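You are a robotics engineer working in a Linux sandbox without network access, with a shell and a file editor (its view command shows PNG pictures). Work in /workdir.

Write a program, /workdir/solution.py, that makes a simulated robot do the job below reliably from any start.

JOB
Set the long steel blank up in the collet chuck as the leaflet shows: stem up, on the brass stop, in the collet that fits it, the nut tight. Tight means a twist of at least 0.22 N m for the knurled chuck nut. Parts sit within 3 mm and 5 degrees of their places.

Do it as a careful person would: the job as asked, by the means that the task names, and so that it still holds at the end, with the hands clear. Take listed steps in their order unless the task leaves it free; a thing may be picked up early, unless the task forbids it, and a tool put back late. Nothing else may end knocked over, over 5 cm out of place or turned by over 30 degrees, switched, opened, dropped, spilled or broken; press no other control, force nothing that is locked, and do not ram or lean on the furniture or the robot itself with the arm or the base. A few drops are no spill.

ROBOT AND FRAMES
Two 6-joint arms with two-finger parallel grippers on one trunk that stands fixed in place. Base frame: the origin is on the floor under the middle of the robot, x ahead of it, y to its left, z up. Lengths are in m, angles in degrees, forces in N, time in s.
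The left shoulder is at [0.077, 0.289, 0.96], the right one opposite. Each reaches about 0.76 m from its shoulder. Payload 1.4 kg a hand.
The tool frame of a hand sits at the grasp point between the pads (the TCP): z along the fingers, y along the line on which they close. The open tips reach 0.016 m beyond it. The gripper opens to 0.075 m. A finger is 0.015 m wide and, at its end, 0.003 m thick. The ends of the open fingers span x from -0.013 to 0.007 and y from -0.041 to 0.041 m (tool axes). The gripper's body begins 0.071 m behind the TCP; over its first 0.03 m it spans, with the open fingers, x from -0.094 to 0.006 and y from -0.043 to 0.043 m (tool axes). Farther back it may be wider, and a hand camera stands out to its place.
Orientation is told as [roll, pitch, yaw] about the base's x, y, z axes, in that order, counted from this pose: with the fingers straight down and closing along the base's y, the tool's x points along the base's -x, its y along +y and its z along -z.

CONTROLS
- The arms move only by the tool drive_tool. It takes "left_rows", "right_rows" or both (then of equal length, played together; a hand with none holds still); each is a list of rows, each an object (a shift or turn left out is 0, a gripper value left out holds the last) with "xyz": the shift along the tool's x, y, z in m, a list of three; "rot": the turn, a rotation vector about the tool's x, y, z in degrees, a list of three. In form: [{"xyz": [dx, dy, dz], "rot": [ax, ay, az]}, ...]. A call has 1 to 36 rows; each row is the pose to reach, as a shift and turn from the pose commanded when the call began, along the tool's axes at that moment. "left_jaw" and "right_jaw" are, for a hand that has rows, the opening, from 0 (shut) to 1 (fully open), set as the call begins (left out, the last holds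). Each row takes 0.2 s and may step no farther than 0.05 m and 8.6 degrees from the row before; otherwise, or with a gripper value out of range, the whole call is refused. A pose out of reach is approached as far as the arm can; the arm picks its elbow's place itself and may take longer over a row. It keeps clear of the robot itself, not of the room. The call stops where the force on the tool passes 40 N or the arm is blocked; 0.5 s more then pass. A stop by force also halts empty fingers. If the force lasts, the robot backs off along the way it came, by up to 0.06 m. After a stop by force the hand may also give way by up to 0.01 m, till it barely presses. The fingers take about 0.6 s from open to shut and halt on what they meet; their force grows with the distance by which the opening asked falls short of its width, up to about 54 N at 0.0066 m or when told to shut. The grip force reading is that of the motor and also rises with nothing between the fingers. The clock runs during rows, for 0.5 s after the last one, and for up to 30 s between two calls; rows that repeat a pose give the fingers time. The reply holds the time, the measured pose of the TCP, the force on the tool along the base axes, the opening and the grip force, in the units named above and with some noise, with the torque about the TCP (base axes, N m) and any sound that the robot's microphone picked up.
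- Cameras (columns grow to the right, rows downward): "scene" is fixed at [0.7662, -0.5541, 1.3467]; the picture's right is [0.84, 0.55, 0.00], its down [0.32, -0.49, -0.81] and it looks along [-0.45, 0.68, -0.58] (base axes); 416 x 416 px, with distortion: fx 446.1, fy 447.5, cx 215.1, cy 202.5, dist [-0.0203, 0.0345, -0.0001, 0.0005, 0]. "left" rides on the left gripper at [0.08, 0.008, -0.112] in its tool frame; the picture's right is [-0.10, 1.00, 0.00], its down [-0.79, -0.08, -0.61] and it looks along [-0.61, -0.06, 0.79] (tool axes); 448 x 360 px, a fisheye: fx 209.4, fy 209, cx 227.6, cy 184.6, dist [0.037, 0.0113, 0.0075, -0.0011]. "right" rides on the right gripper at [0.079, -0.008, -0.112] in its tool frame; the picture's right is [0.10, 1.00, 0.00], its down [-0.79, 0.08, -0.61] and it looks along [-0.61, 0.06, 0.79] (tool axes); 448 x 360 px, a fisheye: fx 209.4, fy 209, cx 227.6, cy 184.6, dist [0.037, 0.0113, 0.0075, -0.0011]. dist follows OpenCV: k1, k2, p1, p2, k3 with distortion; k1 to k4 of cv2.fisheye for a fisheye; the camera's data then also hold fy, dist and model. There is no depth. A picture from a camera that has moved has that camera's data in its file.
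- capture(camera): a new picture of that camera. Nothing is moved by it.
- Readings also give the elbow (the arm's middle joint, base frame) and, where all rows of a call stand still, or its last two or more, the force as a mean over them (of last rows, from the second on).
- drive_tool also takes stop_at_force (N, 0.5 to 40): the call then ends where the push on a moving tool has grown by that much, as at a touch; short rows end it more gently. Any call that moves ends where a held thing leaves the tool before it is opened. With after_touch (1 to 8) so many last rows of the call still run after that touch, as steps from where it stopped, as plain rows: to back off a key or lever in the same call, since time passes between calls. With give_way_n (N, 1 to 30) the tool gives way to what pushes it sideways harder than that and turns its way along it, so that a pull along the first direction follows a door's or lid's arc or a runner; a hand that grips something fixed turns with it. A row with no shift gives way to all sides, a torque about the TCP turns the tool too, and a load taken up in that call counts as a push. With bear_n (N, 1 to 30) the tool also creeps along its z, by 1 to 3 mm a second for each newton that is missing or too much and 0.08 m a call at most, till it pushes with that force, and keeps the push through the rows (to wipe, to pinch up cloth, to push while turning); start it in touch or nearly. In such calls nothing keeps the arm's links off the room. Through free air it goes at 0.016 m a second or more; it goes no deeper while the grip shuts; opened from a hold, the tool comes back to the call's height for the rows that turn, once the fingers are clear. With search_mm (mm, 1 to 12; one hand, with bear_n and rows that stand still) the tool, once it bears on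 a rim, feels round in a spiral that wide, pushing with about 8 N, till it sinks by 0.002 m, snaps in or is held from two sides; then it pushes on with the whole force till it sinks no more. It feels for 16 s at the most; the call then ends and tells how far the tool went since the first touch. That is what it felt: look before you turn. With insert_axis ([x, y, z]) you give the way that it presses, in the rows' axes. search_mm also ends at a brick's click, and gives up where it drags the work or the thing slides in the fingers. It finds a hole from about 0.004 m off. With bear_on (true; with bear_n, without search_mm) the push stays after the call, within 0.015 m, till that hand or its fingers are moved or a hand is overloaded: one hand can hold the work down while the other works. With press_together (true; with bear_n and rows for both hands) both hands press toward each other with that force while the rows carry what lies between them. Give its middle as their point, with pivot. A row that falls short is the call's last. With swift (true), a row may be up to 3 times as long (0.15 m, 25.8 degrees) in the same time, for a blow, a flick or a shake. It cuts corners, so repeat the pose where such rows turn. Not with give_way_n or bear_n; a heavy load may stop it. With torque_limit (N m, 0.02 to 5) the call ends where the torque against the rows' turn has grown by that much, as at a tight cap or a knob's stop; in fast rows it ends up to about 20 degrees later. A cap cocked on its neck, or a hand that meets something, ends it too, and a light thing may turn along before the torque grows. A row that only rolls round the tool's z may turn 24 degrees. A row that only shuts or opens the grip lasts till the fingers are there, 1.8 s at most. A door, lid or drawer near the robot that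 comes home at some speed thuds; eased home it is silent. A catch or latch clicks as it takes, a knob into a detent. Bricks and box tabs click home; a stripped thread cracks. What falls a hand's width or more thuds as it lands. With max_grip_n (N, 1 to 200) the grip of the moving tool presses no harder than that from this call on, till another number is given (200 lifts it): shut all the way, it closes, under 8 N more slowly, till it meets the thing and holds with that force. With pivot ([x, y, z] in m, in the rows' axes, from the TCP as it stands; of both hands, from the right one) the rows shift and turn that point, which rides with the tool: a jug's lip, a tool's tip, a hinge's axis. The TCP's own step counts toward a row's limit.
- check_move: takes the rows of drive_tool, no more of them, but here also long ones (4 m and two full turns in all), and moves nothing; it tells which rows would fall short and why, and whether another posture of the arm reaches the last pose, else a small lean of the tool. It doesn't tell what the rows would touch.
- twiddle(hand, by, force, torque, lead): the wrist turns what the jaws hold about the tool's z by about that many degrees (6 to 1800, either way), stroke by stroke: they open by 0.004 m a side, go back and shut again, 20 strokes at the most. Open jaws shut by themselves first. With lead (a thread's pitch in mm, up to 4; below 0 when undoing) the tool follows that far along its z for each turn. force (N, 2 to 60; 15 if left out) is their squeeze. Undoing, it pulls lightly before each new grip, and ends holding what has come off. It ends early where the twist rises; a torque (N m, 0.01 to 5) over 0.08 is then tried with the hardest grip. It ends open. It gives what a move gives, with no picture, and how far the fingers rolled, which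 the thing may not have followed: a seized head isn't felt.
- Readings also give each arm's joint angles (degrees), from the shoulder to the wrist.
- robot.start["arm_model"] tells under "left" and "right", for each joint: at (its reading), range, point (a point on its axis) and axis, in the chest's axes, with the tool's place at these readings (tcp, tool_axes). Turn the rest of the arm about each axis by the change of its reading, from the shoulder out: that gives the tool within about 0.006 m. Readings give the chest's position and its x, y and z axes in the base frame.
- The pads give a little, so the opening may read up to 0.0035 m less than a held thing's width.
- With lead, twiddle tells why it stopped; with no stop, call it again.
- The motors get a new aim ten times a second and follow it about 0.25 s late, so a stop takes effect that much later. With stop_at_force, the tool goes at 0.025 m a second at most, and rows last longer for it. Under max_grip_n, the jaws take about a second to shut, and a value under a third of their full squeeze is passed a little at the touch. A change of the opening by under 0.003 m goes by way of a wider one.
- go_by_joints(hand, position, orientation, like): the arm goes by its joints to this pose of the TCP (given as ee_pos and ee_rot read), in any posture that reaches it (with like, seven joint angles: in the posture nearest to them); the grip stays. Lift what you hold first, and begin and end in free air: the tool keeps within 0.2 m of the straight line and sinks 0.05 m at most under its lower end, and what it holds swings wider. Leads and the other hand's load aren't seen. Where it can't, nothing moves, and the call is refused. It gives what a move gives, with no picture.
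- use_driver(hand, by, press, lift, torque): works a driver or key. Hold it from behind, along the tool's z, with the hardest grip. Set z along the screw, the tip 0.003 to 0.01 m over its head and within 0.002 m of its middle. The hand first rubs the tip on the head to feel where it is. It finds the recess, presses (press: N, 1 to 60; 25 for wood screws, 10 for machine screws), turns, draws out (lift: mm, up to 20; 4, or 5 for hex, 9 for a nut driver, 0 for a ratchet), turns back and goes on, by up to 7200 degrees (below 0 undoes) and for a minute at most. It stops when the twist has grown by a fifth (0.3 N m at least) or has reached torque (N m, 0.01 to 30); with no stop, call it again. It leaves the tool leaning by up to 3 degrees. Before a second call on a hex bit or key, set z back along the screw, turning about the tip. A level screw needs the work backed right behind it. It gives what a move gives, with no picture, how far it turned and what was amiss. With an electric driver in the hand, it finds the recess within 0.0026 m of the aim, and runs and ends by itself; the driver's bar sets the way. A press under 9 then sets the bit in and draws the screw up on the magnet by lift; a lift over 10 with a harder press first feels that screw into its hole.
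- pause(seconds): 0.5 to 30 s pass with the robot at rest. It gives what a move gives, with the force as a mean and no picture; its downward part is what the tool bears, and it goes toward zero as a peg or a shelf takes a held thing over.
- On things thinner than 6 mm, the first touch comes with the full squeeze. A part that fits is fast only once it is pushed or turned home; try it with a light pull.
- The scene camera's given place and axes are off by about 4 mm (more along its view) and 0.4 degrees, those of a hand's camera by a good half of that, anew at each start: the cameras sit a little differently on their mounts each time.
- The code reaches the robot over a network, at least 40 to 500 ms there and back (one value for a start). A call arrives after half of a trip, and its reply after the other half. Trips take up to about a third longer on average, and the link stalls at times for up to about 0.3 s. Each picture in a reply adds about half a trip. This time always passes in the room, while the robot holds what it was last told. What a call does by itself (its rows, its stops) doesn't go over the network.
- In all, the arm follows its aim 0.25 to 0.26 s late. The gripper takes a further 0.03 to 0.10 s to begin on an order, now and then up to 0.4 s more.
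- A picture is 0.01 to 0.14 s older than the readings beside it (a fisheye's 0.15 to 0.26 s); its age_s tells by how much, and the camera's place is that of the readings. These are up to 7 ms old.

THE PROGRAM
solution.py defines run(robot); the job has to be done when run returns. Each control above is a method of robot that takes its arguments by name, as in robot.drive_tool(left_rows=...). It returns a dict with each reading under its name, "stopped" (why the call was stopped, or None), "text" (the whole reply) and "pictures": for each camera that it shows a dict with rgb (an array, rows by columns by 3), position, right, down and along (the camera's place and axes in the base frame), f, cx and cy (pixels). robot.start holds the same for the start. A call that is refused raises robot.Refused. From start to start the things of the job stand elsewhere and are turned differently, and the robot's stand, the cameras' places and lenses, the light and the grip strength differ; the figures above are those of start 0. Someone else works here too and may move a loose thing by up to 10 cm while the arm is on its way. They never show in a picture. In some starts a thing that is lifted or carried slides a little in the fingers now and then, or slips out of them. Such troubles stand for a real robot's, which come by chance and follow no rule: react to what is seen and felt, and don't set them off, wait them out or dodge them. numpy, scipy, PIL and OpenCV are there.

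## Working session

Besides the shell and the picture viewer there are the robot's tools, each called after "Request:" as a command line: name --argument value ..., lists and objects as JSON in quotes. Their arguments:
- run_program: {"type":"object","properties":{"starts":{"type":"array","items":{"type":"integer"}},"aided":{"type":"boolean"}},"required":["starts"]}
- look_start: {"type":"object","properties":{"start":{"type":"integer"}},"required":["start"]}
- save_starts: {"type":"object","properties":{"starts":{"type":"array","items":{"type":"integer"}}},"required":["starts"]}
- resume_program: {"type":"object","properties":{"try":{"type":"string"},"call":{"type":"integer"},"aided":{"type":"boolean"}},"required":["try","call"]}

Start 0 reads:
clock: 0.0
left_ee_pos: [0.3121, 0.118, 0.9684]
left_ee_rot: [0.3, 0.1, -0.1]
left_contact_force: [0.1, 0.1, -0.8]
left_wrist_torque: [0.02, 0.0, 0.01]
left_grip_width: 0.0751
left_grip_force: 0.0
left_joint angles: [31.7, 16.8, 0.0, 87.9, 75.5, 90.2, 31.6]
left_elbow: [0.1429, 0.2484, 1.2135]
right_ee_pos: [0.2996, -0.1475, 1.0037]
right_ee_rot: [0.2, -0.1, 0.1]
right_contact_force: [-0.4, -0.8, -0.3]
right_wrist_torque: [0.03, 0.01, -0.02]
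right_grip_width: 0.0751
right_grip_force: 0.1
right_joint angles: [28.2, 11.0, 0.0, 87.1, 81.7, 89.8, 28.1]
right_elbow: [0.1235, -0.2673, 1.2157]
chest position: [0.0, -0.0, 0.96]
chest axes: [[1.0, -0.0002, 0.0], [0.0002, 1.0, 0.0], [0.0, 0.0, 1.0]]
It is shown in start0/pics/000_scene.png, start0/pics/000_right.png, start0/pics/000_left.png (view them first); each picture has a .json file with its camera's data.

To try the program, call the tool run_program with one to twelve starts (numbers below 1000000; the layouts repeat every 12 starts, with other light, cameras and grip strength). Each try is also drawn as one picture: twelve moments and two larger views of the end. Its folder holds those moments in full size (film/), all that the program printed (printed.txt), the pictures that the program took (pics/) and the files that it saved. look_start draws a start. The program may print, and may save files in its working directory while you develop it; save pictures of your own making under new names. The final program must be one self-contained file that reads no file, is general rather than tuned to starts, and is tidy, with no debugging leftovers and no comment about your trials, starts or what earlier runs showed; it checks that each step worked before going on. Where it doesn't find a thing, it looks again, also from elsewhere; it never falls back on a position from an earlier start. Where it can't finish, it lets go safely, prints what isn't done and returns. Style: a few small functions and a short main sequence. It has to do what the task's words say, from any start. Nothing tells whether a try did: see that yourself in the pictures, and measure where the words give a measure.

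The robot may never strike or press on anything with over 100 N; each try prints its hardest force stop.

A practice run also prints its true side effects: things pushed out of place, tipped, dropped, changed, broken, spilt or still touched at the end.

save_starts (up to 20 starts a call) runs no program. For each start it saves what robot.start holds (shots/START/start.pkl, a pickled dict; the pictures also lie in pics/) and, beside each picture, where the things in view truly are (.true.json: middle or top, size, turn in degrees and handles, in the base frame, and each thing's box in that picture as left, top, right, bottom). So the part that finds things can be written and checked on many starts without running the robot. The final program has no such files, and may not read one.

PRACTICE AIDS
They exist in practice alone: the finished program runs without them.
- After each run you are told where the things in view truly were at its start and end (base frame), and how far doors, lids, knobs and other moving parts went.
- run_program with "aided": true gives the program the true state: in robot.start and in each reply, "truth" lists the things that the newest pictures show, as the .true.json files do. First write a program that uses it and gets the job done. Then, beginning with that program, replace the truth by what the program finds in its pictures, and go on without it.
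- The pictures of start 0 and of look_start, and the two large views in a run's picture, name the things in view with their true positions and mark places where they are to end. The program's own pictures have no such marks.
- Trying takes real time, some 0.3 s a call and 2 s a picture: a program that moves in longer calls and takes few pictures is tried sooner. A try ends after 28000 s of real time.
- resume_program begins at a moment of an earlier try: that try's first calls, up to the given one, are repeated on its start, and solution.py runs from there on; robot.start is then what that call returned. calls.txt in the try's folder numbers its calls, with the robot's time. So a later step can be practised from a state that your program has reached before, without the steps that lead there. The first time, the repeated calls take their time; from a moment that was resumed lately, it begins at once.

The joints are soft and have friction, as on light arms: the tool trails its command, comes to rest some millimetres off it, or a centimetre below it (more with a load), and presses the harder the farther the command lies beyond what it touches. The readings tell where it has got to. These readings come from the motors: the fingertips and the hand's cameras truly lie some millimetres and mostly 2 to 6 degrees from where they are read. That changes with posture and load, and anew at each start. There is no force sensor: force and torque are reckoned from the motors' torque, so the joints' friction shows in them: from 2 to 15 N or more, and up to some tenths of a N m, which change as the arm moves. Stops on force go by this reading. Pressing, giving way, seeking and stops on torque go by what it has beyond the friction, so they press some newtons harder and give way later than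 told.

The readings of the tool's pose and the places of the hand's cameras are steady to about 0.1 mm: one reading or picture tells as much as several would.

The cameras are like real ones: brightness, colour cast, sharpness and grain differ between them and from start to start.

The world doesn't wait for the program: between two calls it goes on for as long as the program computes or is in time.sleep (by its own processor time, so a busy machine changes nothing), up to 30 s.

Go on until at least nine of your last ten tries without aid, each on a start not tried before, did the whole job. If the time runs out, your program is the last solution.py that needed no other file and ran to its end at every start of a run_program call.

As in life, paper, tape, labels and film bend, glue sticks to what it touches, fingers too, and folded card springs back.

```bash
cd /workdir; ls -laR . | head -50; for f in start0/pics/*.json; do echo $f; cat $f; echo; done; nproc; free -g; python3 -c "import cv2, scipy, numpy; print(cv2.__version__, scipy.__version__, numpy.__version__)"
```

```text
.:
total 16
drwxr-xr-x  4 agent agent 4096 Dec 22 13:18 .
drwxr-xr-x 22 root  root  4096 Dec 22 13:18 ..
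drwxr-xr-x  2 agent agent 4096 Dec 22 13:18 pics
drwxr-xr-x  3 agent agent 4096 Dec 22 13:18 start0

./pics:
total 8
drwxr-xr-x 2 agent agent 4096 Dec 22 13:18 .
drwxr-xr-x 4 agent agent 4096 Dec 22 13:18 ..

./start0:
total 12
drwxr-xr-x 3 agent agent 4096 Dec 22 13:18 .
drwxr-xr-x 4 agent agent 4096 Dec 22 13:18 ..
drwxr-xr-x 2 agent agent 4096 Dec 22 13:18 pics

./start0/pics:
total 704
drwxr-xr-x 2 agent agent   4096 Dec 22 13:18 .
drwxr-xr-x 3 agent agent   4096 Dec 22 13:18 ..
-rw-r--r-- 1 agent agent    273 Jan  1  1970 000_left.json
-rw-r--r-- 1 agent agent 220718 Jan  1  1970 000_left.png
-rw-r--r-- 1 agent agent    273 Jan  1  1970 000_right.json
-rw-r--r-- 1 agent agent 222476 Jan  1  1970 000_right.png
-rw-r--r-- 1 agent agent    277 Jan  1  1970 000_scene.json
-rw-r--r-- 1 agent agent 250473 Jan  1  1970 000_scene.png
start0/pics/000_left.json
{"position": [0.2339, 0.1252, 1.0805], "right": [0.0991, 0.995, 0.0031], "down": [0.7872, -0.0803, 0.6113], "along": [0.6086, -0.0581, -0.7913], "f": 209.4, "cx": 227.6, "cy": 184.6, "fy": 209.0, "dist": [0.037, 0.0113, 0.0075, -0.0011], "model": "fisheye", "age_s": 0.212}
start0/pics/000_right.json
{"position": [0.2212, -0.1567, 1.1153], "right": [-0.0992, 0.9951, 0.0022], "down": [0.7859, 0.077, 0.6135], "along": [0.6103, 0.0625, -0.7898], "f": 209.4, "cx": 227.6, "cy": 184.6, "fy": 209.0, "dist": [0.037, 0.0113, 0.0075, -0.0011], "model": "fisheye", "age_s": 0.197}
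start0/pics/000_scene.json
{"position": [0.7662, -0.5541, 1.3467], "right": [0.8353, 0.5498, 0.0], "down": [0.3204, -0.4867, -0.8127], "along": [-0.4468, 0.6788, -0.5827], "f": 446.1, "cx": 215.1, "cy": 202.5, "fy": 447.5, "dist": [-0.0203, 0.0345, -0.0001, 0.0005, 0], "model": "radial", "age_s": 0.065}
2
               total        used        free      shared  buff/cache   available
Mem:               3           0           3           0           0           3
Swap:              0           0           0
4.12.0 1.16.1 2.3.5
```

View /workdir/start0/pics/000_scene.png

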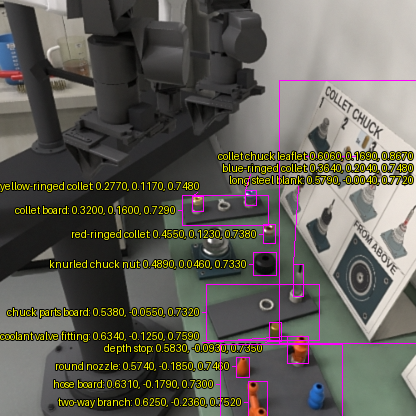

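View /workdir/start0/pics/000_right.png

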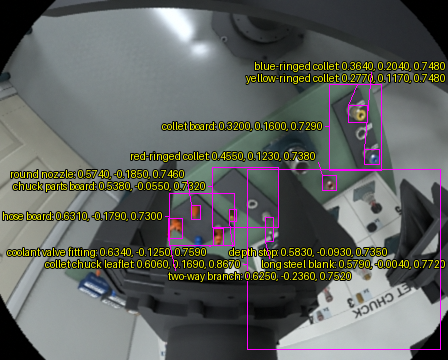

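View /workdir/start0/pics/000_left.png

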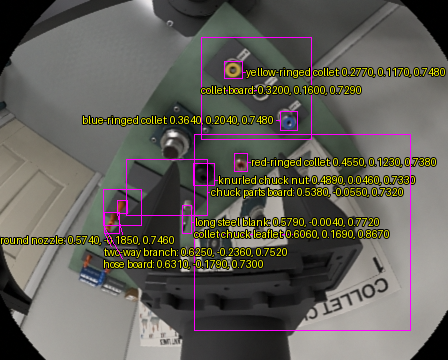

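Request:
save_starts --starts '[0,1,2,3,4,5,6,7,8,9,10,11]'

```text
shots/0: start.pkl, pics/000_scene.true.json, pics/000_right.true.json, pics/000_left.true.json
shots/1: start.pkl, pics/000_scene.true.json, pics/000_right.true.json, pics/000_left.true.json
shots/2: start.pkl, pics/000_scene.true.json, pics/000_right.true.json, pics/000_left.true.json
shots/3: start.pkl, pics/000_scene.true.json, pics/000_right.true.json, pics/000_left.true.json
shots/4: start.pkl, pics/000_scene.true.json, pics/000_right.true.json, pics/000_left.true.json
shots/5: start.pkl, pics/000_scene.true.json, pics/000_right.true.json, pics/000_left.true.json
shots/6: start.pkl, pics/000_scene.true.json, pics/000_right.true.json, pics/000_left.true.json
shots/7: start.pkl, pics/000_scene.true.json, pics/000_right.true.json, pics/000_left.true.json
shots/8: start.pkl, pics/000_scene.true.json, pics/000_right.true.json, pics/000_left.true.json
shots/9: start.pkl, pics/000_scene.true.json, pics/000_right.true.json, pics/000_left.true.json
shots/10: start.pkl, pics/000_scene.true.json, pics/000_right.true.json, pics/000_left.true.json
shots/11: start.pkl, pics/000_scene.true.json, pics/000_right.true.json, pics/000_left.true.json
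```

```bash
cd /workdir; ls shots/0 shots/0/pics; cat shots/0/pics/000_scene.true.json; echo; python3 -c "
import pickle
s=pickle.load(open('shots/0/start.pkl','rb'))
for k,v in s.items():
    if k=='pictures':
        for c,p in v.items(): print(c,{a:(b if a!='rgb' else b.shape) for a,b in p.items()})
    else: print(k,v)
"
```

```text
shots/0:
pics
start.pkl

shots/0/pics:
000_left.json
000_left.png
000_left.true.json
000_right.json
000_right.png
000_right.true.json
000_scene.json
000_scene.png
000_scene.true.json
{"time_s": 0.0, "things": [{"name": "depth stop", "centre": [0.583, -0.093, 0.735], "size": [0.017, 0.017, 0.03], "yaw": 144.0, "tilt": 0, "foot_top_z": [0.72, 0.75], "box": [269, 322, 281, 341]}, {"name": "red-ringed collet", "centre": [0.455, 0.123, 0.738], "size": [0.026, 0.026, 0.036], "yaw": -141.0, "tilt": 0, "foot_top_z": [0.72, 0.756], "box": [263, 224, 275, 243]}, {"name": "long steel blank", "centre": [0.579, -0.004, 0.772], "size": [0.012, 0.012, 0.085], "yaw": -38.0, "tilt": 0, "foot_top_z": [0.73, 0.815], "box": [293, 264, 303, 296]}, {"name": "knurled chuck nut", "centre": [0.489, 0.046, 0.733], "size": [0.042, 0.042, 0.026], "yaw": 11.0, "tilt": 0, "foot_top_z": [0.72, 0.746], "box": [253, 252, 276, 275]}, {"name": "yellow-ringed collet", "centre": [0.277, 0.117, 0.748], "size": [0.026, 0.026, 0.036], "yaw": -45.0, "tilt": 0, "foot_top_z": [0.73, 0.766], "box": [192, 196, 203, 211]}, {"name": "blue-ringed collet", "centre": [0.364, 0.204, 0.748], "size": [0.026, 0.026, 0.036], "yaw": -45.0, "tilt": 0, "foot_top_z": [0.73, 0.766], "box": [245, 190, 256, 205]}, {"name": "collet board", "centre": [0.32, 0.16, 0.729], "size": [0.072, 0.19, 0.018], "yaw": -45.0, "tilt": 0, "foot_top_z": [0.72, 0.738], "box": [182, 195, 268, 225]}, {"name": "collet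 chuck leaflet", "centre": [0.606, 0.169, 0.867], "size": [0.42, 0.121, 0.295], "yaw": -42.0, "tilt": 0, "foot_top_z": [0.72, 1.015], "box": [279, 80, 431, 343]}, {"name": "chuck parts board", "centre": [0.538, -0.055, 0.732], "size": [0.072, 0.19, 0.025], "yaw": -38.0, "tilt": 0, "foot_top_z": [0.72, 0.745], "box": [206, 284, 319, 340]}, {"name": "round nozzle", "centre": [0.574, -0.185, 0.746], "size": [0.02, 0.02, 0.032], "yaw": -45.0, "tilt": 0, "foot_top_z": [0.73, 0.762], "box": [236, 357, 249, 377]}, {"name": "coolant valve fitting", "centre": [0.634, -0.125, 0.759], "size": [0.022, 0.032, 0.054], "yaw": -45.0, "tilt": 0, "foot_top_z": [0.732, 0.786], "box": [287, 336, 308, 363]}, {"name": "two-way branch", "centre": [0.625, -0.236, 0.752], "size": [0.055, 0.02, 0.045], "yaw": -45.0, "tilt": 0, "foot_top_z": [0.73, 0.775], "box": [248, 381, 267, 419]}, {"name": "hose board", "centre": [0.631, -0.179, 0.73], "size": [0.132, 0.15, 0.021], "yaw": -45.0, "tilt": 0, "foot_top_z": [0.72, 0.741], "box": [220, 344, 342, 419]}]}
stopped None
text clock: 0.0
left_ee_pos: [0.3121, 0.118, 0.9684]
left_ee_rot: [0.3, 0.1, -0.1]
left_contact_force: [0.1, 0.1, -0.8]
left_wrist_torque: [0.02, 0.0, 0.01]
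left_grip_width: 0.0751
left_grip_force: 0.0
left_joint angles: [31.7, 16.8, 0.0, 87.9, 75.5, 90.2, 31.6]
left_elbow: [0.1429, 0.2484, 1.2135]
right_ee_pos: [0.2996, -0.1475, 1.0037]
right_ee_rot: [0.2, -0.1, 0.1]
right_contact_force: [-0.4, -0.8, -0.3]
right_wrist_torque: [0.03, 0.01, -0.02]
right_grip_width: 0.0751
right_grip_force: 0.1
right_joint angles: [28.2, 11.0, 0.0, 87.1, 81.7, 89.8, 28.1]
right_elbow: [0.1235, -0.2673, 1.2157]
chest position: [0.0, -0.0, 0.96]
chest axes: [[1.0, -0.0002, 0.0], [0.0002, 1.0, 0.0], [0.0, 0.0, 1.0]]
clock 0.0
left_ee_pos [0.3121, 0.118, 0.9684]
left_ee_rot [0.3, 0.1, -0.1]
left_contact_force [0.1, 0.1, -0.8]
left_wrist_torque [0.02, 0.0, 0.01]
left_grip_width 0.0751
left_grip_force 0.0
left_joint angles [31.7, 16.8, 0.0, 87.9, 75.5, 90.2, 31.6]
left_elbow [0.1429, 0.2484, 1.2135]
right_ee_pos [0.2996, -0.1475, 1.0037]
right_ee_rot [0.2, -0.1, 0.1]
right_contact_force [-0.4, -0.8, -0.3]
right_wrist_torque [0.03, 0.01, -0.02]
right_grip_width 0.0751
right_grip_force 0.1
right_joint angles [28.2, 11.0, 0.0, 87.1, 81.7, 89.8, 28.1]
right_elbow [0.1235, -0.2673, 1.2157]
chest position [0.0, -0.0, 0.96]
chest axes [[1.0, -0.0002, 0.0], [0.0002, 1.0, 0.0], [0.0, 0.0, 1.0]]
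scene {'position': array([ 0.7662, -0.5541,  1.3467]), 'right': array([0.8353, 0.5498, 0.    ]), 'down': array([ 0.3204, -0.4867, -0.8127]), 'along': array([-0.4468,  0.6788, -0.5827]), 'f': 446.1, 'cx': 215.1, 'cy': 202.5, 'fy': 447.5, 'dist': array([-0.0203,  0.0345, -0.0001,  0.0005,  0.    ]), 'model': 'radial', 'age_s': 0.065, 'rgb': (416, 416, 3)}
right {'position': array([ 0.2212, -0.1567,  1.1153]), 'right': array([-0.0992,  0.9951,  0.0022]), 'down': array([0.7859, 0.077 , 0.6135]), 'along': array([ 0.6103,  0.0625, -0.7898]), 'f': 209.4, 'cx': 227.6, 'cy': 184.6, 'fy': 209.0, 'dist': array([ 0.037 ,  0.0113,  0.0075, -0.0011]), 'model': 'fisheye', 'age_s': 0.197, 'rgb': (360, 448, 3)}
left {'position': array([0.2339, 0.1252, 1.0805]), 'right': array([0.0991, 0.995 , 0.0031]), 'down': array([ 0.7872, -0.0803,  0.6113]), 'along': array([ 0.6086, -0.0581, -0.7913]), 'f': 209.4, 'cx': 227.6, 'cy': 184.6, 'fy': 209.0, 'dist': array([ 0.037 ,  0.0113,  0.0075, -0.0011]), 'model': 'fisheye', 'age_s': 0.212, 'rgb': (360, 448, 3)}
arm_model {'left': {'at': [31.65, 16.79, 0.0, 87.92, 75.49, 90.22, 31.56], 'range': [[-148.0, 173.0], [-88.0, 118.0], [0.0, 0.0], [2.0, 175.0], [-88.0, 88.0], [2.0, 178.0], [-118.0, 118.0]], 'point': [[0.06, 0.3, -0.0409], [0.077, 0.2895, 0.0], [0.077, 0.2895, 0.0], [0.1419, 0.2495, 0.2527], [0.3566, 0.1171, 0.2486], [0.39, 0.0965, 0.1744], [0.3564, 0.1174, 0.1393]], 'axis': [[0.0, 0.0, -1.0], [0.5248, 0.8512, 0.0], [0.0, 0.0, 0.0], [0.5248, 0.8512, 0.0], [0.5248, 0.8512, 0.0], [0.8512, -0.5248, -0.0036], [0.0011, -0.0051, 1.0]], 'slides': [False, False, False, False, False, False, False], 'tcp': [0.3122, 0.1182, 0.0083], 'tool_axes': [[-1.0, 0.0016, 0.0011], [0.0016, 1.0, 0.0051], [-0.0011, 0.0051, -1.0]]}, 'right': {'at': [28.19, 11.03, 0.0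, 87.07, 81.74, 89.81, 28.08], 'range': [[-148.0, 173.0], [-88.0, 118.0], [0.0, 0.0], [2.0, 175.0], [-88.0, 88.0], [2.0, 178.0], [-118.0, 118.0]], 'point': [[0.06, -0.3, -0.0409], [0.0776, -0.2905, 0.0], [0.0776, -0.2905, 0.0], [0.1221, -0.2667, 0.2591], [0.3434, -0.1481, 0.284], [0.3784, -0.1294, 0.2101], [0.3436, -0.1479, 0.1747]], 'axis': [[0.0, 0.0, 1.0], [-0.4724, 0.8814, 0.0], [0.0, 0.0, 0.0], [-0.4724, 0.8814, 0.0], [-0.4724, 0.8814, 0.0], [-0.8814, -0.4724, -0.0028], [0.0009, 0.0042, -1.0]], 'slides': [False, False, False, False, False, False, False], 'tcp': [0.2997, -0.1474, 0.0437], 'tool_axes': [[-1.0, -0.002, -0.0009], [-0.002, 1.0, 0.0042], [0.0009, 0.0042, -1.0]]}}
```

```bash
cd /workdir; mkdir -p v; python3 -c "
import pickle, numpy as np, cv2
for cam in ['scene','left','right']:
  ims=[]
  for i in range(12):
    s=pickle.load(open(f'shots/{i}/start.pkl','rb'))
    im=np.array(s['pictures'][cam]['rgb'])[:,:,::-1].copy()
    cv2.putText(im,str(i),(5,25),0,0.8,(0,255,255),2)
    ims.append(im)
  cv2.imwrite(f'v/all_{cam}.png',np.vstack([np.hstack(ims[i*4:i*4+4]) for i in range(3)]))
"
```

```text
(no output)
```

View /workdir/v/all_scene.png

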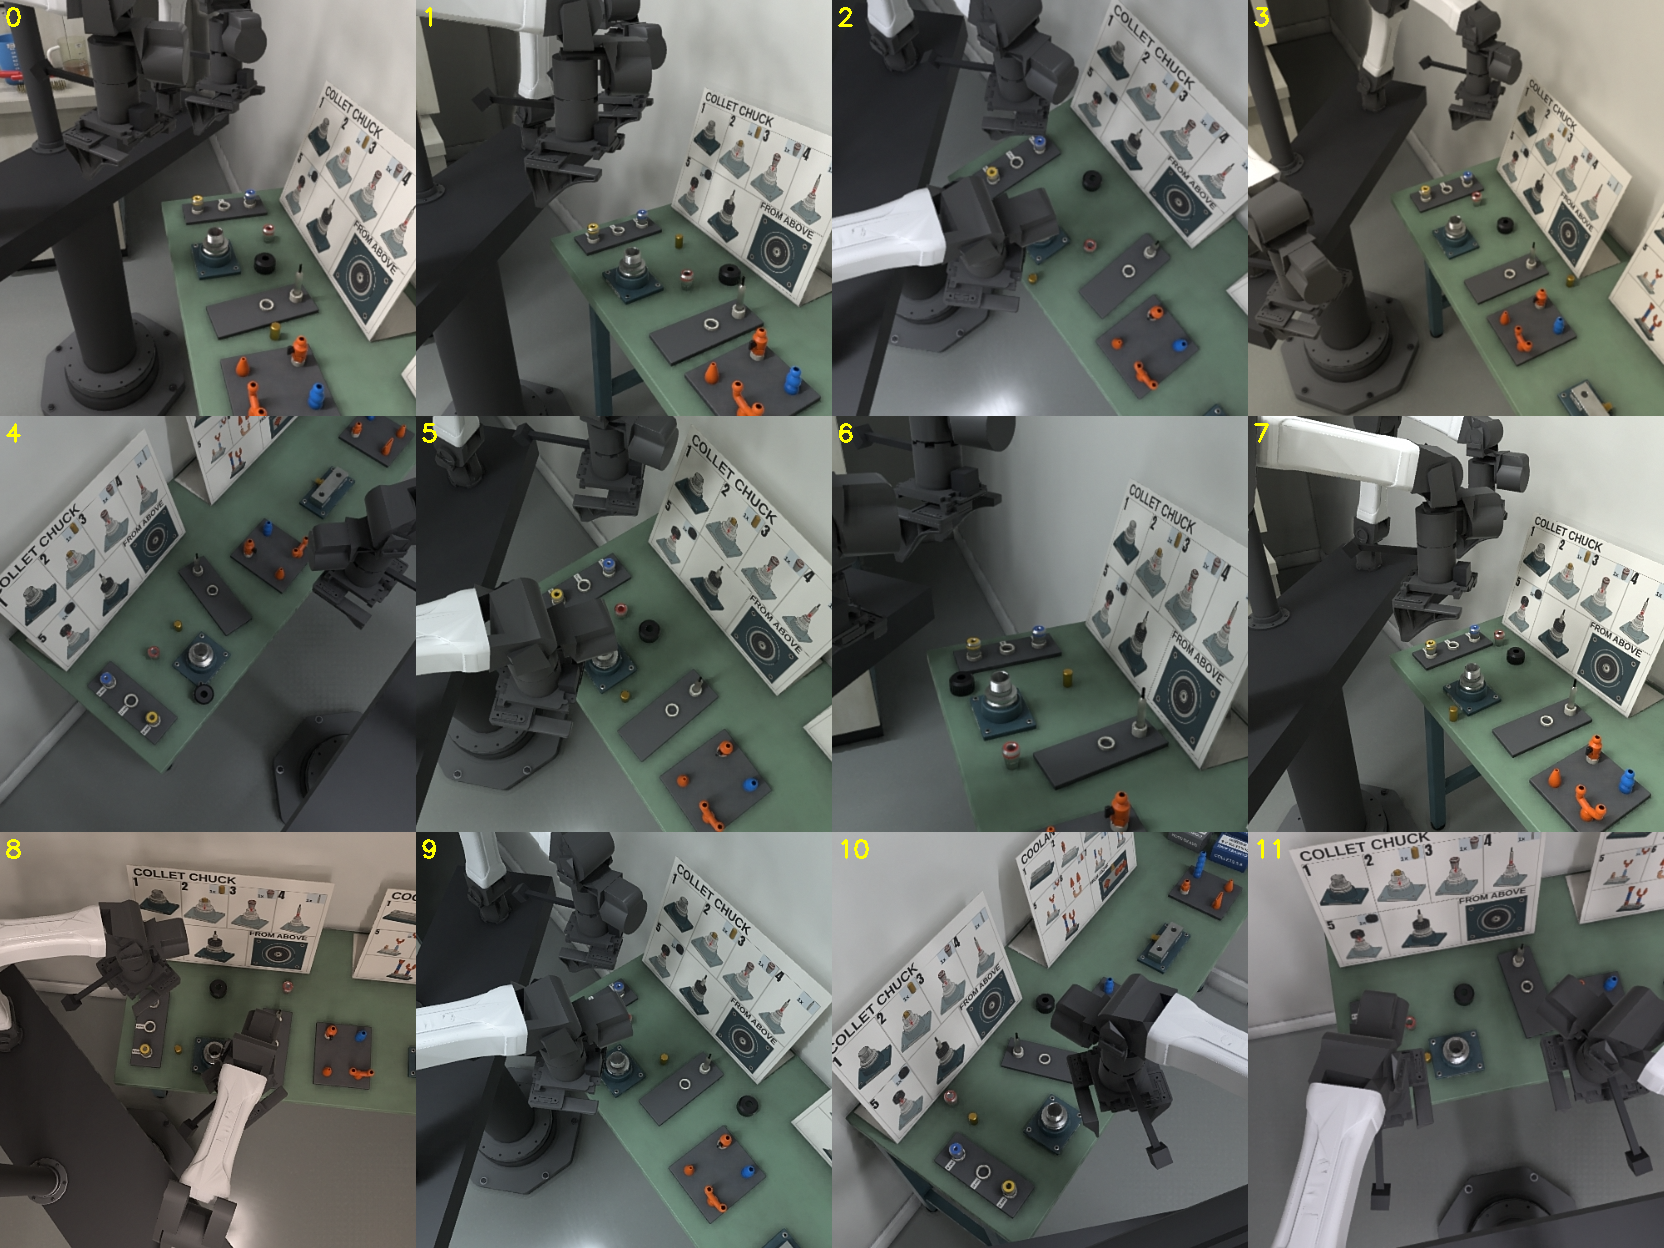

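View /workdir/v/all_left.png

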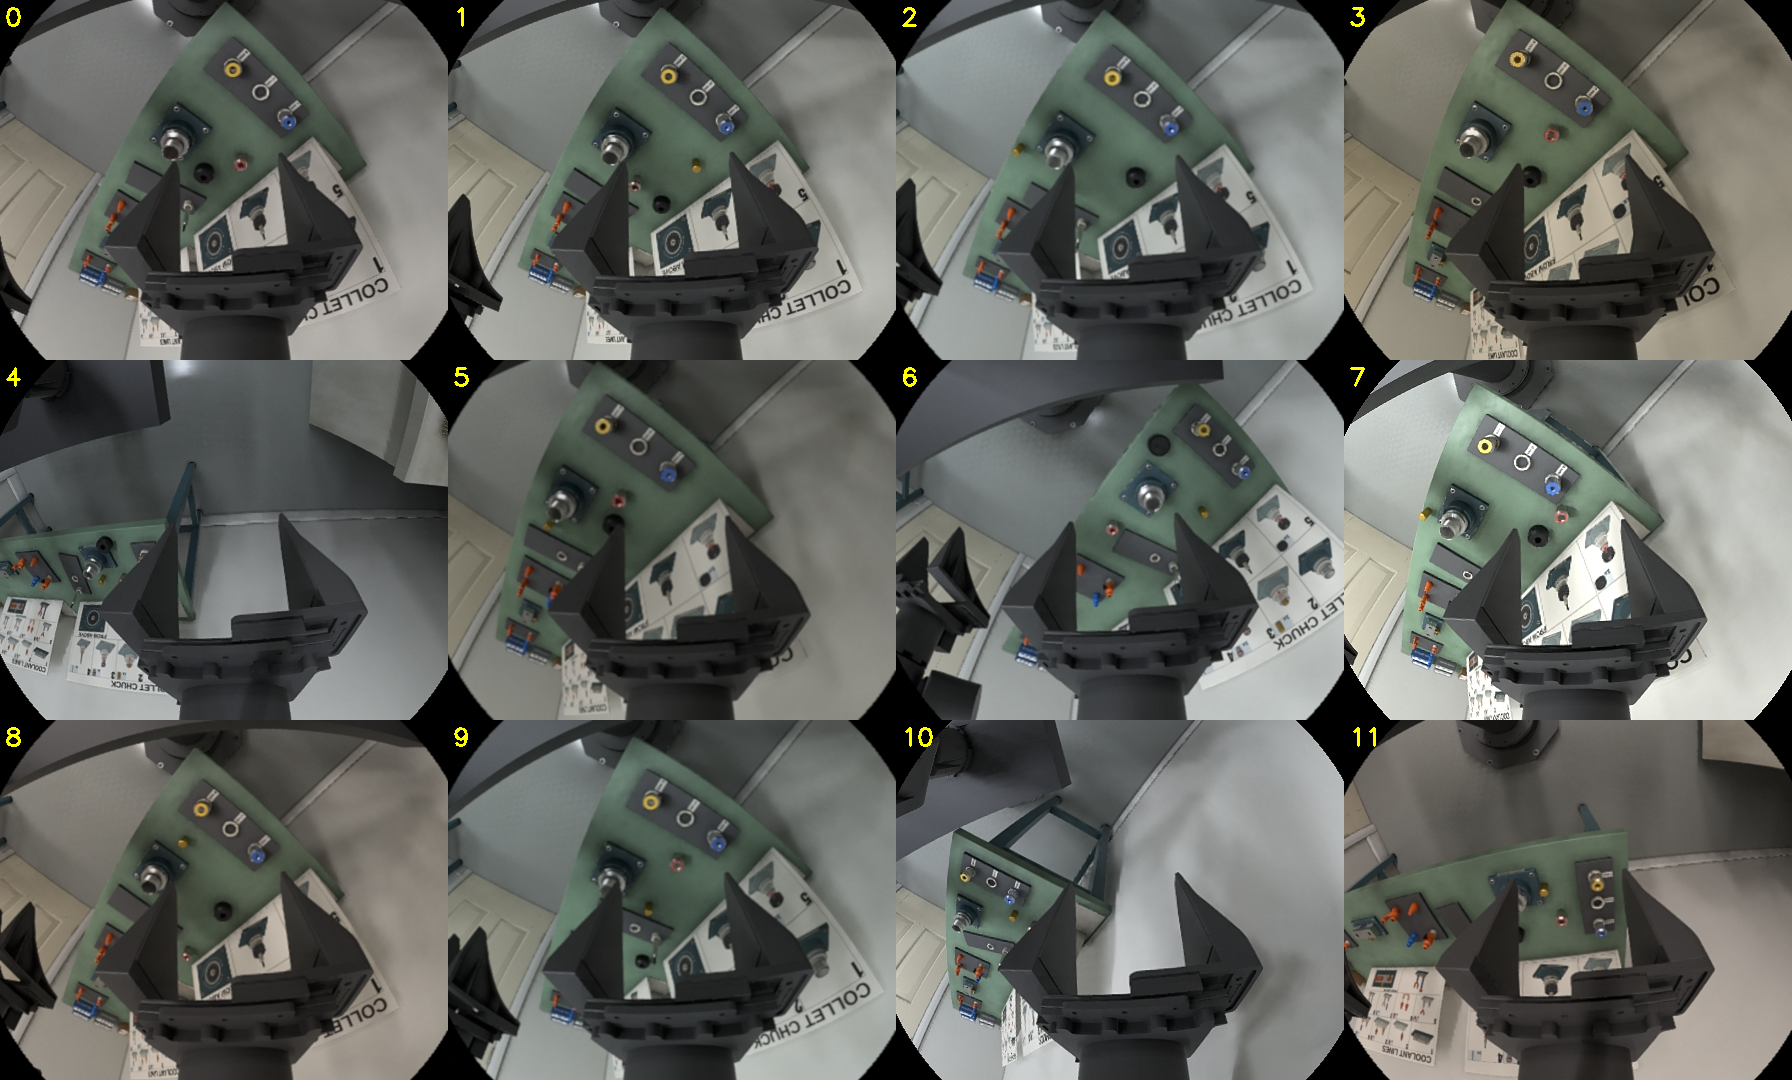

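View /workdir/v/all_right.png

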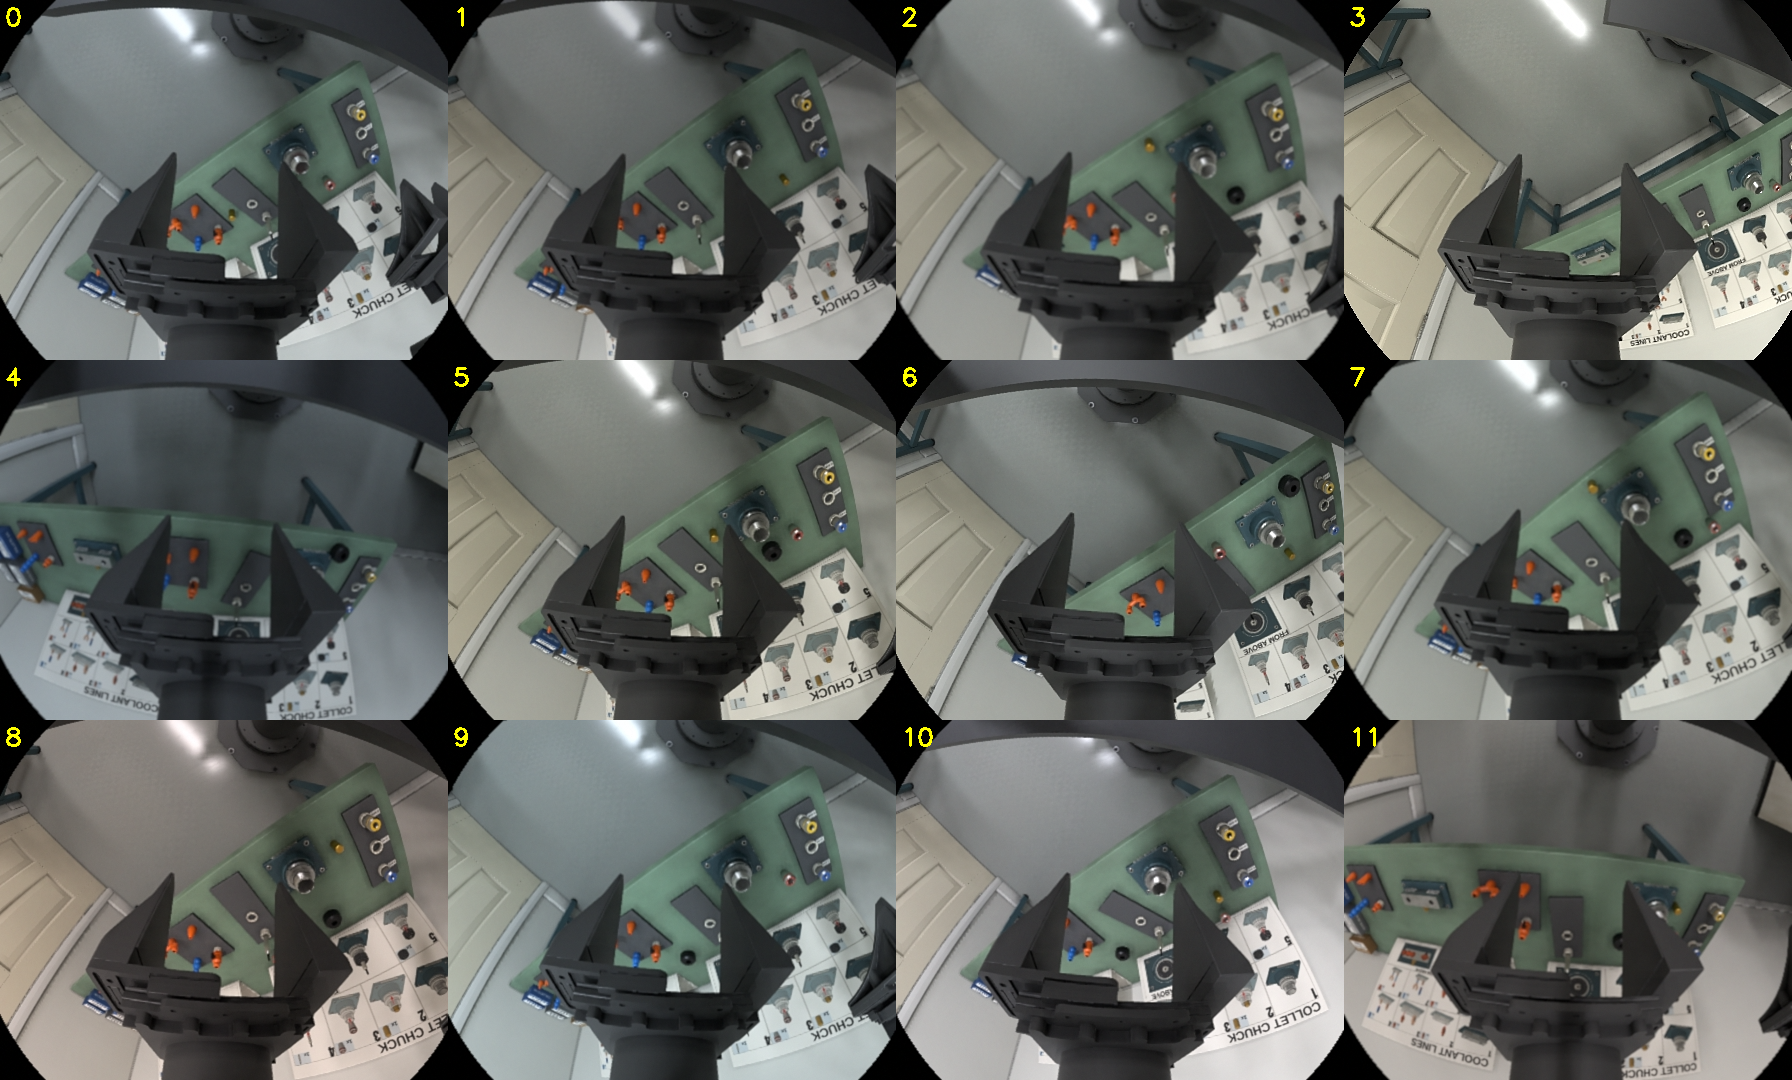

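```bash
cd /workdir; python3 -c "
import json,pickle
for i in range(12):
    T={}
    for c in ['scene','left','right']:
        for t in json.load(open(f'shots/{i}/pics/000_{c}.true.json'))['things']: T[t['name']]=t
    s=pickle.load(open(f'shots/{i}/start.pkl','rb'))
    print('---',i,s['left_ee_pos'],s['right_ee_pos'],s['chest position'],s['scene']['position'], s['left']['f'], s['left']['cx'],s['left']['cy'])
    for n,t in sorted(T.items()):
        if i==0 or i==4 or any(k in n for k in ['chuck','stop','collet','blank','hose board']):
          print('  ',n,t['centre'],t['size'],t['yaw'],t['tilt'],t['foot_top_z'],{k:v for k,v in t.items() if k not in('name','centre','size','yaw','tilt','foot_top_z','box')})
"
```

```text
Traceback (most recent call last):
  File "<string>", line 8, in <module>
    print('---',i,s['left_ee_pos'],s['right_ee_pos'],s['chest position'],s['scene']['position'], s['left']['f'], s['left']['cx'],s['left']['cy'])
                                                                         ~^^^^^^^^^
KeyError: 'scene'
```

Request:
look_start --start 8

```text
clock: 0.0
left_ee_pos: [0.2946, 0.1568, 0.991]
left_ee_rot: [-0.2, 0.1, -0.1]
left_contact_force: [0.5, 0.2, -0.3]
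left_wrist_torque: [0.03, -0.02, 0.02]
left_grip_width: 0.0751
left_grip_force: 0.1
left_joint angles: [27.1, 9.0, 0.0, 92.5, 78.5, 89.8, 27.0]
left_elbow: [0.1137, 0.272, 1.2235]
right_ee_pos: [0.3148, -0.1136, 0.9684]
right_ee_rot: [0.4, -0.2, 0.1]
right_contact_force: [0.5, 0.3, -1.0]
right_wrist_torque: [0.01, -0.05, -0.05]
right_grip_width: 0.0754
right_grip_force: 0.0
right_joint angles: [31.9, 17.2, 0.0, 87.3, 75.0, 89.7, 31.8]
right_elbow: [0.1408, -0.2494, 1.2126]
chest position: [0.0001, 0.0001, 0.96]
chest axes: [[1.0, -0.0002, 0.0], [0.0002, 1.0, 0.0], [0.0, 0.0, 1.0]]
pictures: runs/002_start8/pics/000_scene.png, runs/002_start8/pics/000_right.png, runs/002_start8/pics/000_left.png
```

```bash
cd /workdir; python3 -c "
import json,pickle
for i in range(12):
    T={}
    for c in ['scene','left','right']:
        for t in json.load(open(f'shots/{i}/pics/000_{c}.true.json'))['things']: T[t['name']]=t
    s=pickle.load(open(f'shots/{i}/start.pkl','rb'))
    P=s['pictures']
    print('---',i,s['left_ee_pos'],s['right_ee_pos'],s['chest position'],P['scene']['position'], P['left']['f'], P['left']['cx'],P['left']['cy'], P['right']['f'],P['left']['dist'])
    for n,t in sorted(T.items()):
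        if i==4 or any(k in n for k in ['chuck','stop','collet','blank','hose board']):
          print('  ',n,t['centre'],t['size'] if i==4 else '',t['yaw'],t['tilt'],t['foot_top_z'] if i==4 else '',{k:v for k,v in t.items() if k not in('name','centre','size','yaw','tilt','foot_top_z','box')} or '')
"
```

```text
--- 0 [0.3121, 0.118, 0.9684] [0.2996, -0.1475, 1.0037] [0.0, -0.0, 0.96] [ 0.7662 -0.5541  1.3467] 209.4 227.6 184.6 209.4 [ 0.037   0.0113  0.0075 -0.0011]
   blue-ringed collet [0.364, 0.204, 0.748]  -45.0 0  
   chuck parts board [0.538, -0.055, 0.732]  -38.0 0  
   collet board [0.32, 0.16, 0.729]  -45.0 0  
   collet chuck leaflet [0.606, 0.169, 0.867]  -42.0 0  
   depth stop [0.583, -0.093, 0.735]  144.0 0  
   hose board [0.631, -0.179, 0.73]  -45.0 0  
   knurled chuck nut [0.489, 0.046, 0.733]  11.0 0  
   long steel blank [0.579, -0.004, 0.772]  -38.0 0  
   red-ringed collet [0.455, 0.123, 0.738]  -141.0 0  
   yellow-ringed collet [0.277, 0.117, 0.748]  -45.0 0  
--- 1 [0.3018, 0.1411, 0.9684] [0.3108, -0.1225, 0.9913] [-0.0001, -0.0, 0.9599] [ 0.586  -0.6615  1.2944] 209.4 227.6 184.6 209.4 [ 0.037   0.0113  0.0075 -0.0011]
   blue-ringed collet [0.364, 0.204, 0.748]  -45.0 0  
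   chuck parts board [0.554, -0.081, 0.732]  -47.0 0  
   collet board [0.32, 0.16, 0.729]  -45.0 0  
   collet chuck leaflet [0.601, 0.215, 0.867]  -45.0 0  
   depth stop [0.46, 0.155, 0.735]  83.0 0  
   hose board [0.631, -0.179, 0.73]  -45.0 0  
   knurled chuck nut [0.577, 0.071, 0.733]  -178.0 0  
   long steel blank [0.602, -0.036, 0.772]  -47.0 0  
   red-ringed collet [0.499, 0.024, 0.738]  103.0 0  
   yellow-ringed collet [0.277, 0.117, 0.748]  -45.0 0  
--- 2 [0.3042, 0.1366, 0.9683] [0.3039, -0.1389, 0.9683] [0.0001, 0.0001, 0.9599] [ 0.4512 -0.2894  1.6757] 209.4 227.6 184.6 209.4 [ 0.037   0.0113  0.0075 -0.0011]
   blue-ringed collet [0.364, 0.204, 0.748]  -45.0 0  
   chuck parts board [0.578, -0.049, 0.732]  -41.0 0  
   collet board [0.32, 0.16, 0.729]  -45.0 0  
   collet chuck leaflet [0.606, 0.218, 0.867]  -46.0 0  
   depth stop [0.395, -0.088, 0.735]  -100.0 0  
   hose board [0.631, -0.179, 0.73]  -45.0 0  
   knurled chuck nut [0.488, 0.143, 0.733]  -172.0 0  
   long steel blank [0.622, 0.001, 0.772]  -41.0 0  
   red-ringed collet [0.499, -0.007, 0.738]  -52.0 0  
   yellow-ringed collet [0.277, 0.117, 0.748]  -45.0 0  
--- 3 [0.3499, 0.183, 0.9684] [0.2706, -0.4461, 0.9946] [0.0001, 0.0001, 0.96] [ 0.6956 -0.8525  1.7721] 209.4 227.6 184.6 209.4 [ 0.037   0.0113  0.0075 -0.0011]
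   blue-ringed collet [0.364, 0.204, 0.748]  -45.0 0  
   chuck parts board [0.547, -0.066, 0.732]  -45.0 0  
   collet board [0.32, 0.16, 0.729]  -45.0 0  
   collet chuck leaflet [0.608, 0.178, 0.867]  -47.0 0  
   depth stop [0.69, -0.039, 0.735]  109.0 0  
   knurled chuck nut [0.503, 0.086, 0.733]  49.0 0  
   long steel blank [0.593, -0.019, 0.772]  -45.0 0  
   red-ringed collet [0.408, 0.145, 0.738]  -157.0 0  
   yellow-ringed collet [0.277, 0.117, 0.748]  -45.0 0  
--- 4 [0.2224, 0.4989, 1.0121] [0.2646, -0.0679, 0.9682] [-0.0001, 0.0, 0.9599] [0.2772 0.3459 1.7314] 209.4 227.6 184.6 209.4 [ 0.037   0.0113  0.0075 -0.0011]
   chuck parts board [0.561, -0.009, 0.732] [0.072, 0.19, 0.025] -106.0 0 [0.72, 0.745] 
   coolant valve fitting [0.56, -0.137, 0.759] [0.022, 0.032, 0.054] -90.0 0 [0.732, 0.786] 
   depth stop [0.571, 0.103, 0.735] [0.017, 0.017, 0.03] 8.0 0 [0.72, 0.75] 
   hose board [0.52, -0.173, 0.73] [0.132, 0.15, 0.021] -90.0 0 [0.72, 0.741] 
   knurled chuck nut [0.433, 0.183, 0.738] [0.042, 0.042, 0.026] 116.0 16 [0.718, 0.759] 
   long steel blank [0.624, -0.027, 0.772] [0.012, 0.012, 0.085] -106.0 0 [0.73, 0.815] 
   red-ringed collet [0.568, 0.183, 0.738] [0.026, 0.026, 0.036] 120.0 0 [0.72, 0.756] 
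   round nozzle [0.475, -0.137, 0.746] [0.02, 0.02, 0.032] -90.0 0 [0.73, 0.762] 
   short hose piece [0.565, -0.209, 0.751] [0.02, 0.02, 0.043] -90.0 0 [0.73, 0.773] 
   two-way branch [0.475, -0.209, 0.752] [0.055, 0.02, 0.045] -90.0 0 [0.73, 0.775] 
   yellow-ringed collet [0.478, 0.287, 0.748] [0.026, 0.026, 0.036] -90.0 0 [0.73, 0.766] 
--- 5 [0.3356, 0.2075, 0.9684] [0.3078, -0.1309, 0.968] [0.0, 0.0, 0.9599] [ 0.4989 -0.3013  1.642 ] 209.4 227.6 184.6 209.4 [ 0.037   0.0113  0.0075 -0.0011]
   blue-ringed collet [0.364, 0.204, 0.748]  -45.0 0  
   chuck parts board [0.532, -0.071, 0.732]  -41.0 0  
   collet board [0.32, 0.16, 0.729]  -45.0 0  
   collet chuck leaflet [0.623, 0.191, 0.867]  -45.0 0  
   depth stop [0.447, -0.056, 0.735]  -14.0 0  
   hose board [0.631, -0.179, 0.73]  -45.0 0  
   knurled chuck nut [0.469, 0.085, 0.733]  123.0 0  
   long steel blank [0.575, -0.02, 0.772]  -41.0 0  
   red-ringed collet [0.407, 0.113, 0.738]  -1.0 0  
   yellow-ringed collet [0.277, 0.117, 0.748]  -45.0 0  
--- 6 [0.2725, 0.2854, 1.0187] [0.2697, 0.0549, 0.9682] [-0.0001, -0.0001, 0.9601] [ 0.7273 -0.2616  1.3039] 209.4 227.6 184.6 209.4 [ 0.037   0.0113  0.0075 -0.0011]
   blue-ringed collet [0.329, 0.523, 0.748]  -45.0 0  
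   chuck parts board [0.533, 0.319, 0.732]  -38.0 0  
   collet board [0.285, 0.479, 0.729]  -45.0 0  
   collet chuck leaflet [0.565, 0.533, 0.867]  -45.0 0  
   depth stop [0.423, 0.444, 0.735]  109.0 0  
   hose board [0.596, 0.139, 0.73]  -45.0 0  
   knurled chuck nut [0.266, 0.356, 0.733]  -50.0 0  
   long steel blank [0.573, 0.371, 0.772]  -38.0 0  
   red-ringed collet [0.427, 0.238, 0.738]  -17.0 0  
   yellow-ringed collet [0.241, 0.435, 0.748]  -45.0 0  
--- 7 [0.3247, 0.2256, 0.9679] [0.3162, -0.1065, 0.9683] [-0.0, 0.0, 0.9598] [ 0.5188 -0.6823  1.3379] 209.4 227.6 184.6 209.4 [ 0.037   0.0113  0.0075 -0.0011]
   blue-ringed collet [0.364, 0.204, 0.748]  -45.0 0  
   chuck parts board [0.548, -0.052, 0.732]  -50.0 0  
   collet board [0.32, 0.161, 0.729]  -45.0 0  
   collet chuck leaflet [0.609, 0.198, 0.867]  -46.0 0  
   depth stop [0.373, -0.068, 0.735]  -21.0 0  
   hose board [0.631, -0.179, 0.73]  -45.0 0  
   knurled chuck nut [0.473, 0.155, 0.733]  -70.0 0  
   long steel blank [0.599, -0.009, 0.772]  -50.0 0  
   red-ringed collet [0.425, 0.209, 0.738]  -24.0 0  
   yellow-ringed collet [0.276, 0.117, 0.748]  -45.0 0  
--- 8 [0.2946, 0.1568, 0.991] [0.3148, -0.1136, 0.9684] [0.0001, 0.0001, 0.96] [ 0.2123 -0.221   2.0046] 209.4 227.6 184.6 209.4 [ 0.037   0.0113  0.0075 -0.0011]
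   blue-ringed collet [0.364, 0.204, 0.748]  -45.0 0  
   chuck parts board [0.514, -0.062, 0.732]  -48.0 0  
   collet board [0.32, 0.16, 0.729]  -45.0 0  
   collet chuck leaflet [0.601, 0.215, 0.867]  -45.0 0  
   depth stop [0.338, 0.073, 0.735]  33.0 0  
   hose board [0.631, -0.179, 0.73]  -45.0 0  
   knurled chuck nut [0.506, 0.132, 0.733]  42.0 0  
   long steel blank [0.563, -0.018, 0.772]  -48.0 0  
   red-ringed collet [0.634, 0.027, 0.738]  -115.0 0  
   yellow-ringed collet [0.277, 0.117, 0.748]  -45.0 0  
--- 9 [0.3013, 0.1446, 0.9685] [0.31, -0.1237, 0.9683] [-0.0002, -0.0001, 0.9602] [ 0.4789 -0.3472  1.6462] 209.4 227.6 184.6 209.4 [ 0.037   0.0113  0.0075 -0.0011]
   blue-ringed collet [0.364, 0.204, 0.748]  -45.0 0  
   chuck parts board [0.542, -0.01, 0.732]  -43.0 0  
   collet board [0.32, 0.16, 0.729]  -45.0 0  
   collet chuck leaflet [0.598, 0.213, 0.867]  -44.0 0  
   depth stop [0.494, 0.047, 0.735]  -75.0 0  
   hose board [0.631, -0.179, 0.73]  -45.0 0  
   knurled chuck nut [0.685, -0.032, 0.733]  93.0 0  
   long steel blank [0.587, 0.038, 0.772]  -43.0 0  
   red-ringed collet [0.395, 0.13, 0.738]  58.0 0  
   yellow-ringed collet [0.277, 0.117, 0.748]  -45.0 0  
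--- 10 [0.2316, 0.4911, 1.0168] [0.266, -0.0647, 1.0063] [0.0002, 0.0, 0.96] [0.0018 0.0928 1.7479] 209.4 227.6 184.6 209.4 [ 0.037   0.0113  0.0075 -0.0011]
   blue-ringed collet [0.364, 0.204, 0.748]  -45.0 0  
   chuck parts board [0.535, -0.004, 0.732]  -25.0 0  
   collet board [0.32, 0.16, 0.729]  -45.0 0  
   depth stop [0.43, 0.167, 0.735]  -132.0 0  
   knurled chuck nut [0.679, -0.024, 0.733]  -113.0 0  
   long steel blank [0.563, 0.055, 0.772]  -25.0 0  
   red-ringed collet [0.479, 0.205, 0.738]  -130.0 0  
   yellow-ringed collet [0.277, 0.117, 0.748]  -45.0 0  
--- 11 [0.3448, 0.1952, 0.968] [0.3225, -0.0887, 0.9681] [0.0001, -0.0, 0.96] [0.2819 0.099  1.6698] 209.4 227.6 184.6 209.4 [ 0.037   0.0113  0.0075 -0.0011]
   blue-ringed collet [0.602, 0.237, 0.748]  -90.0 0  
   chuck parts board [0.588, -0.094, 0.732]  -84.0 0  
   collet board [0.54, 0.237, 0.729]  -90.0 0  
   depth stop [0.487, 0.136, 0.735]  -63.0 0  
   hose board [0.52, -0.223, 0.73]  -90.0 0  
   knurled chuck nut [0.604, 0.038, 0.733]  -17.0 0  
   long steel blank [0.654, -0.087, 0.772]  -84.0 0  
   red-ringed collet [0.561, 0.156, 0.738]  -172.0 0  
   yellow-ringed collet [0.478, 0.237, 0.748]  -90.0 0  
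```

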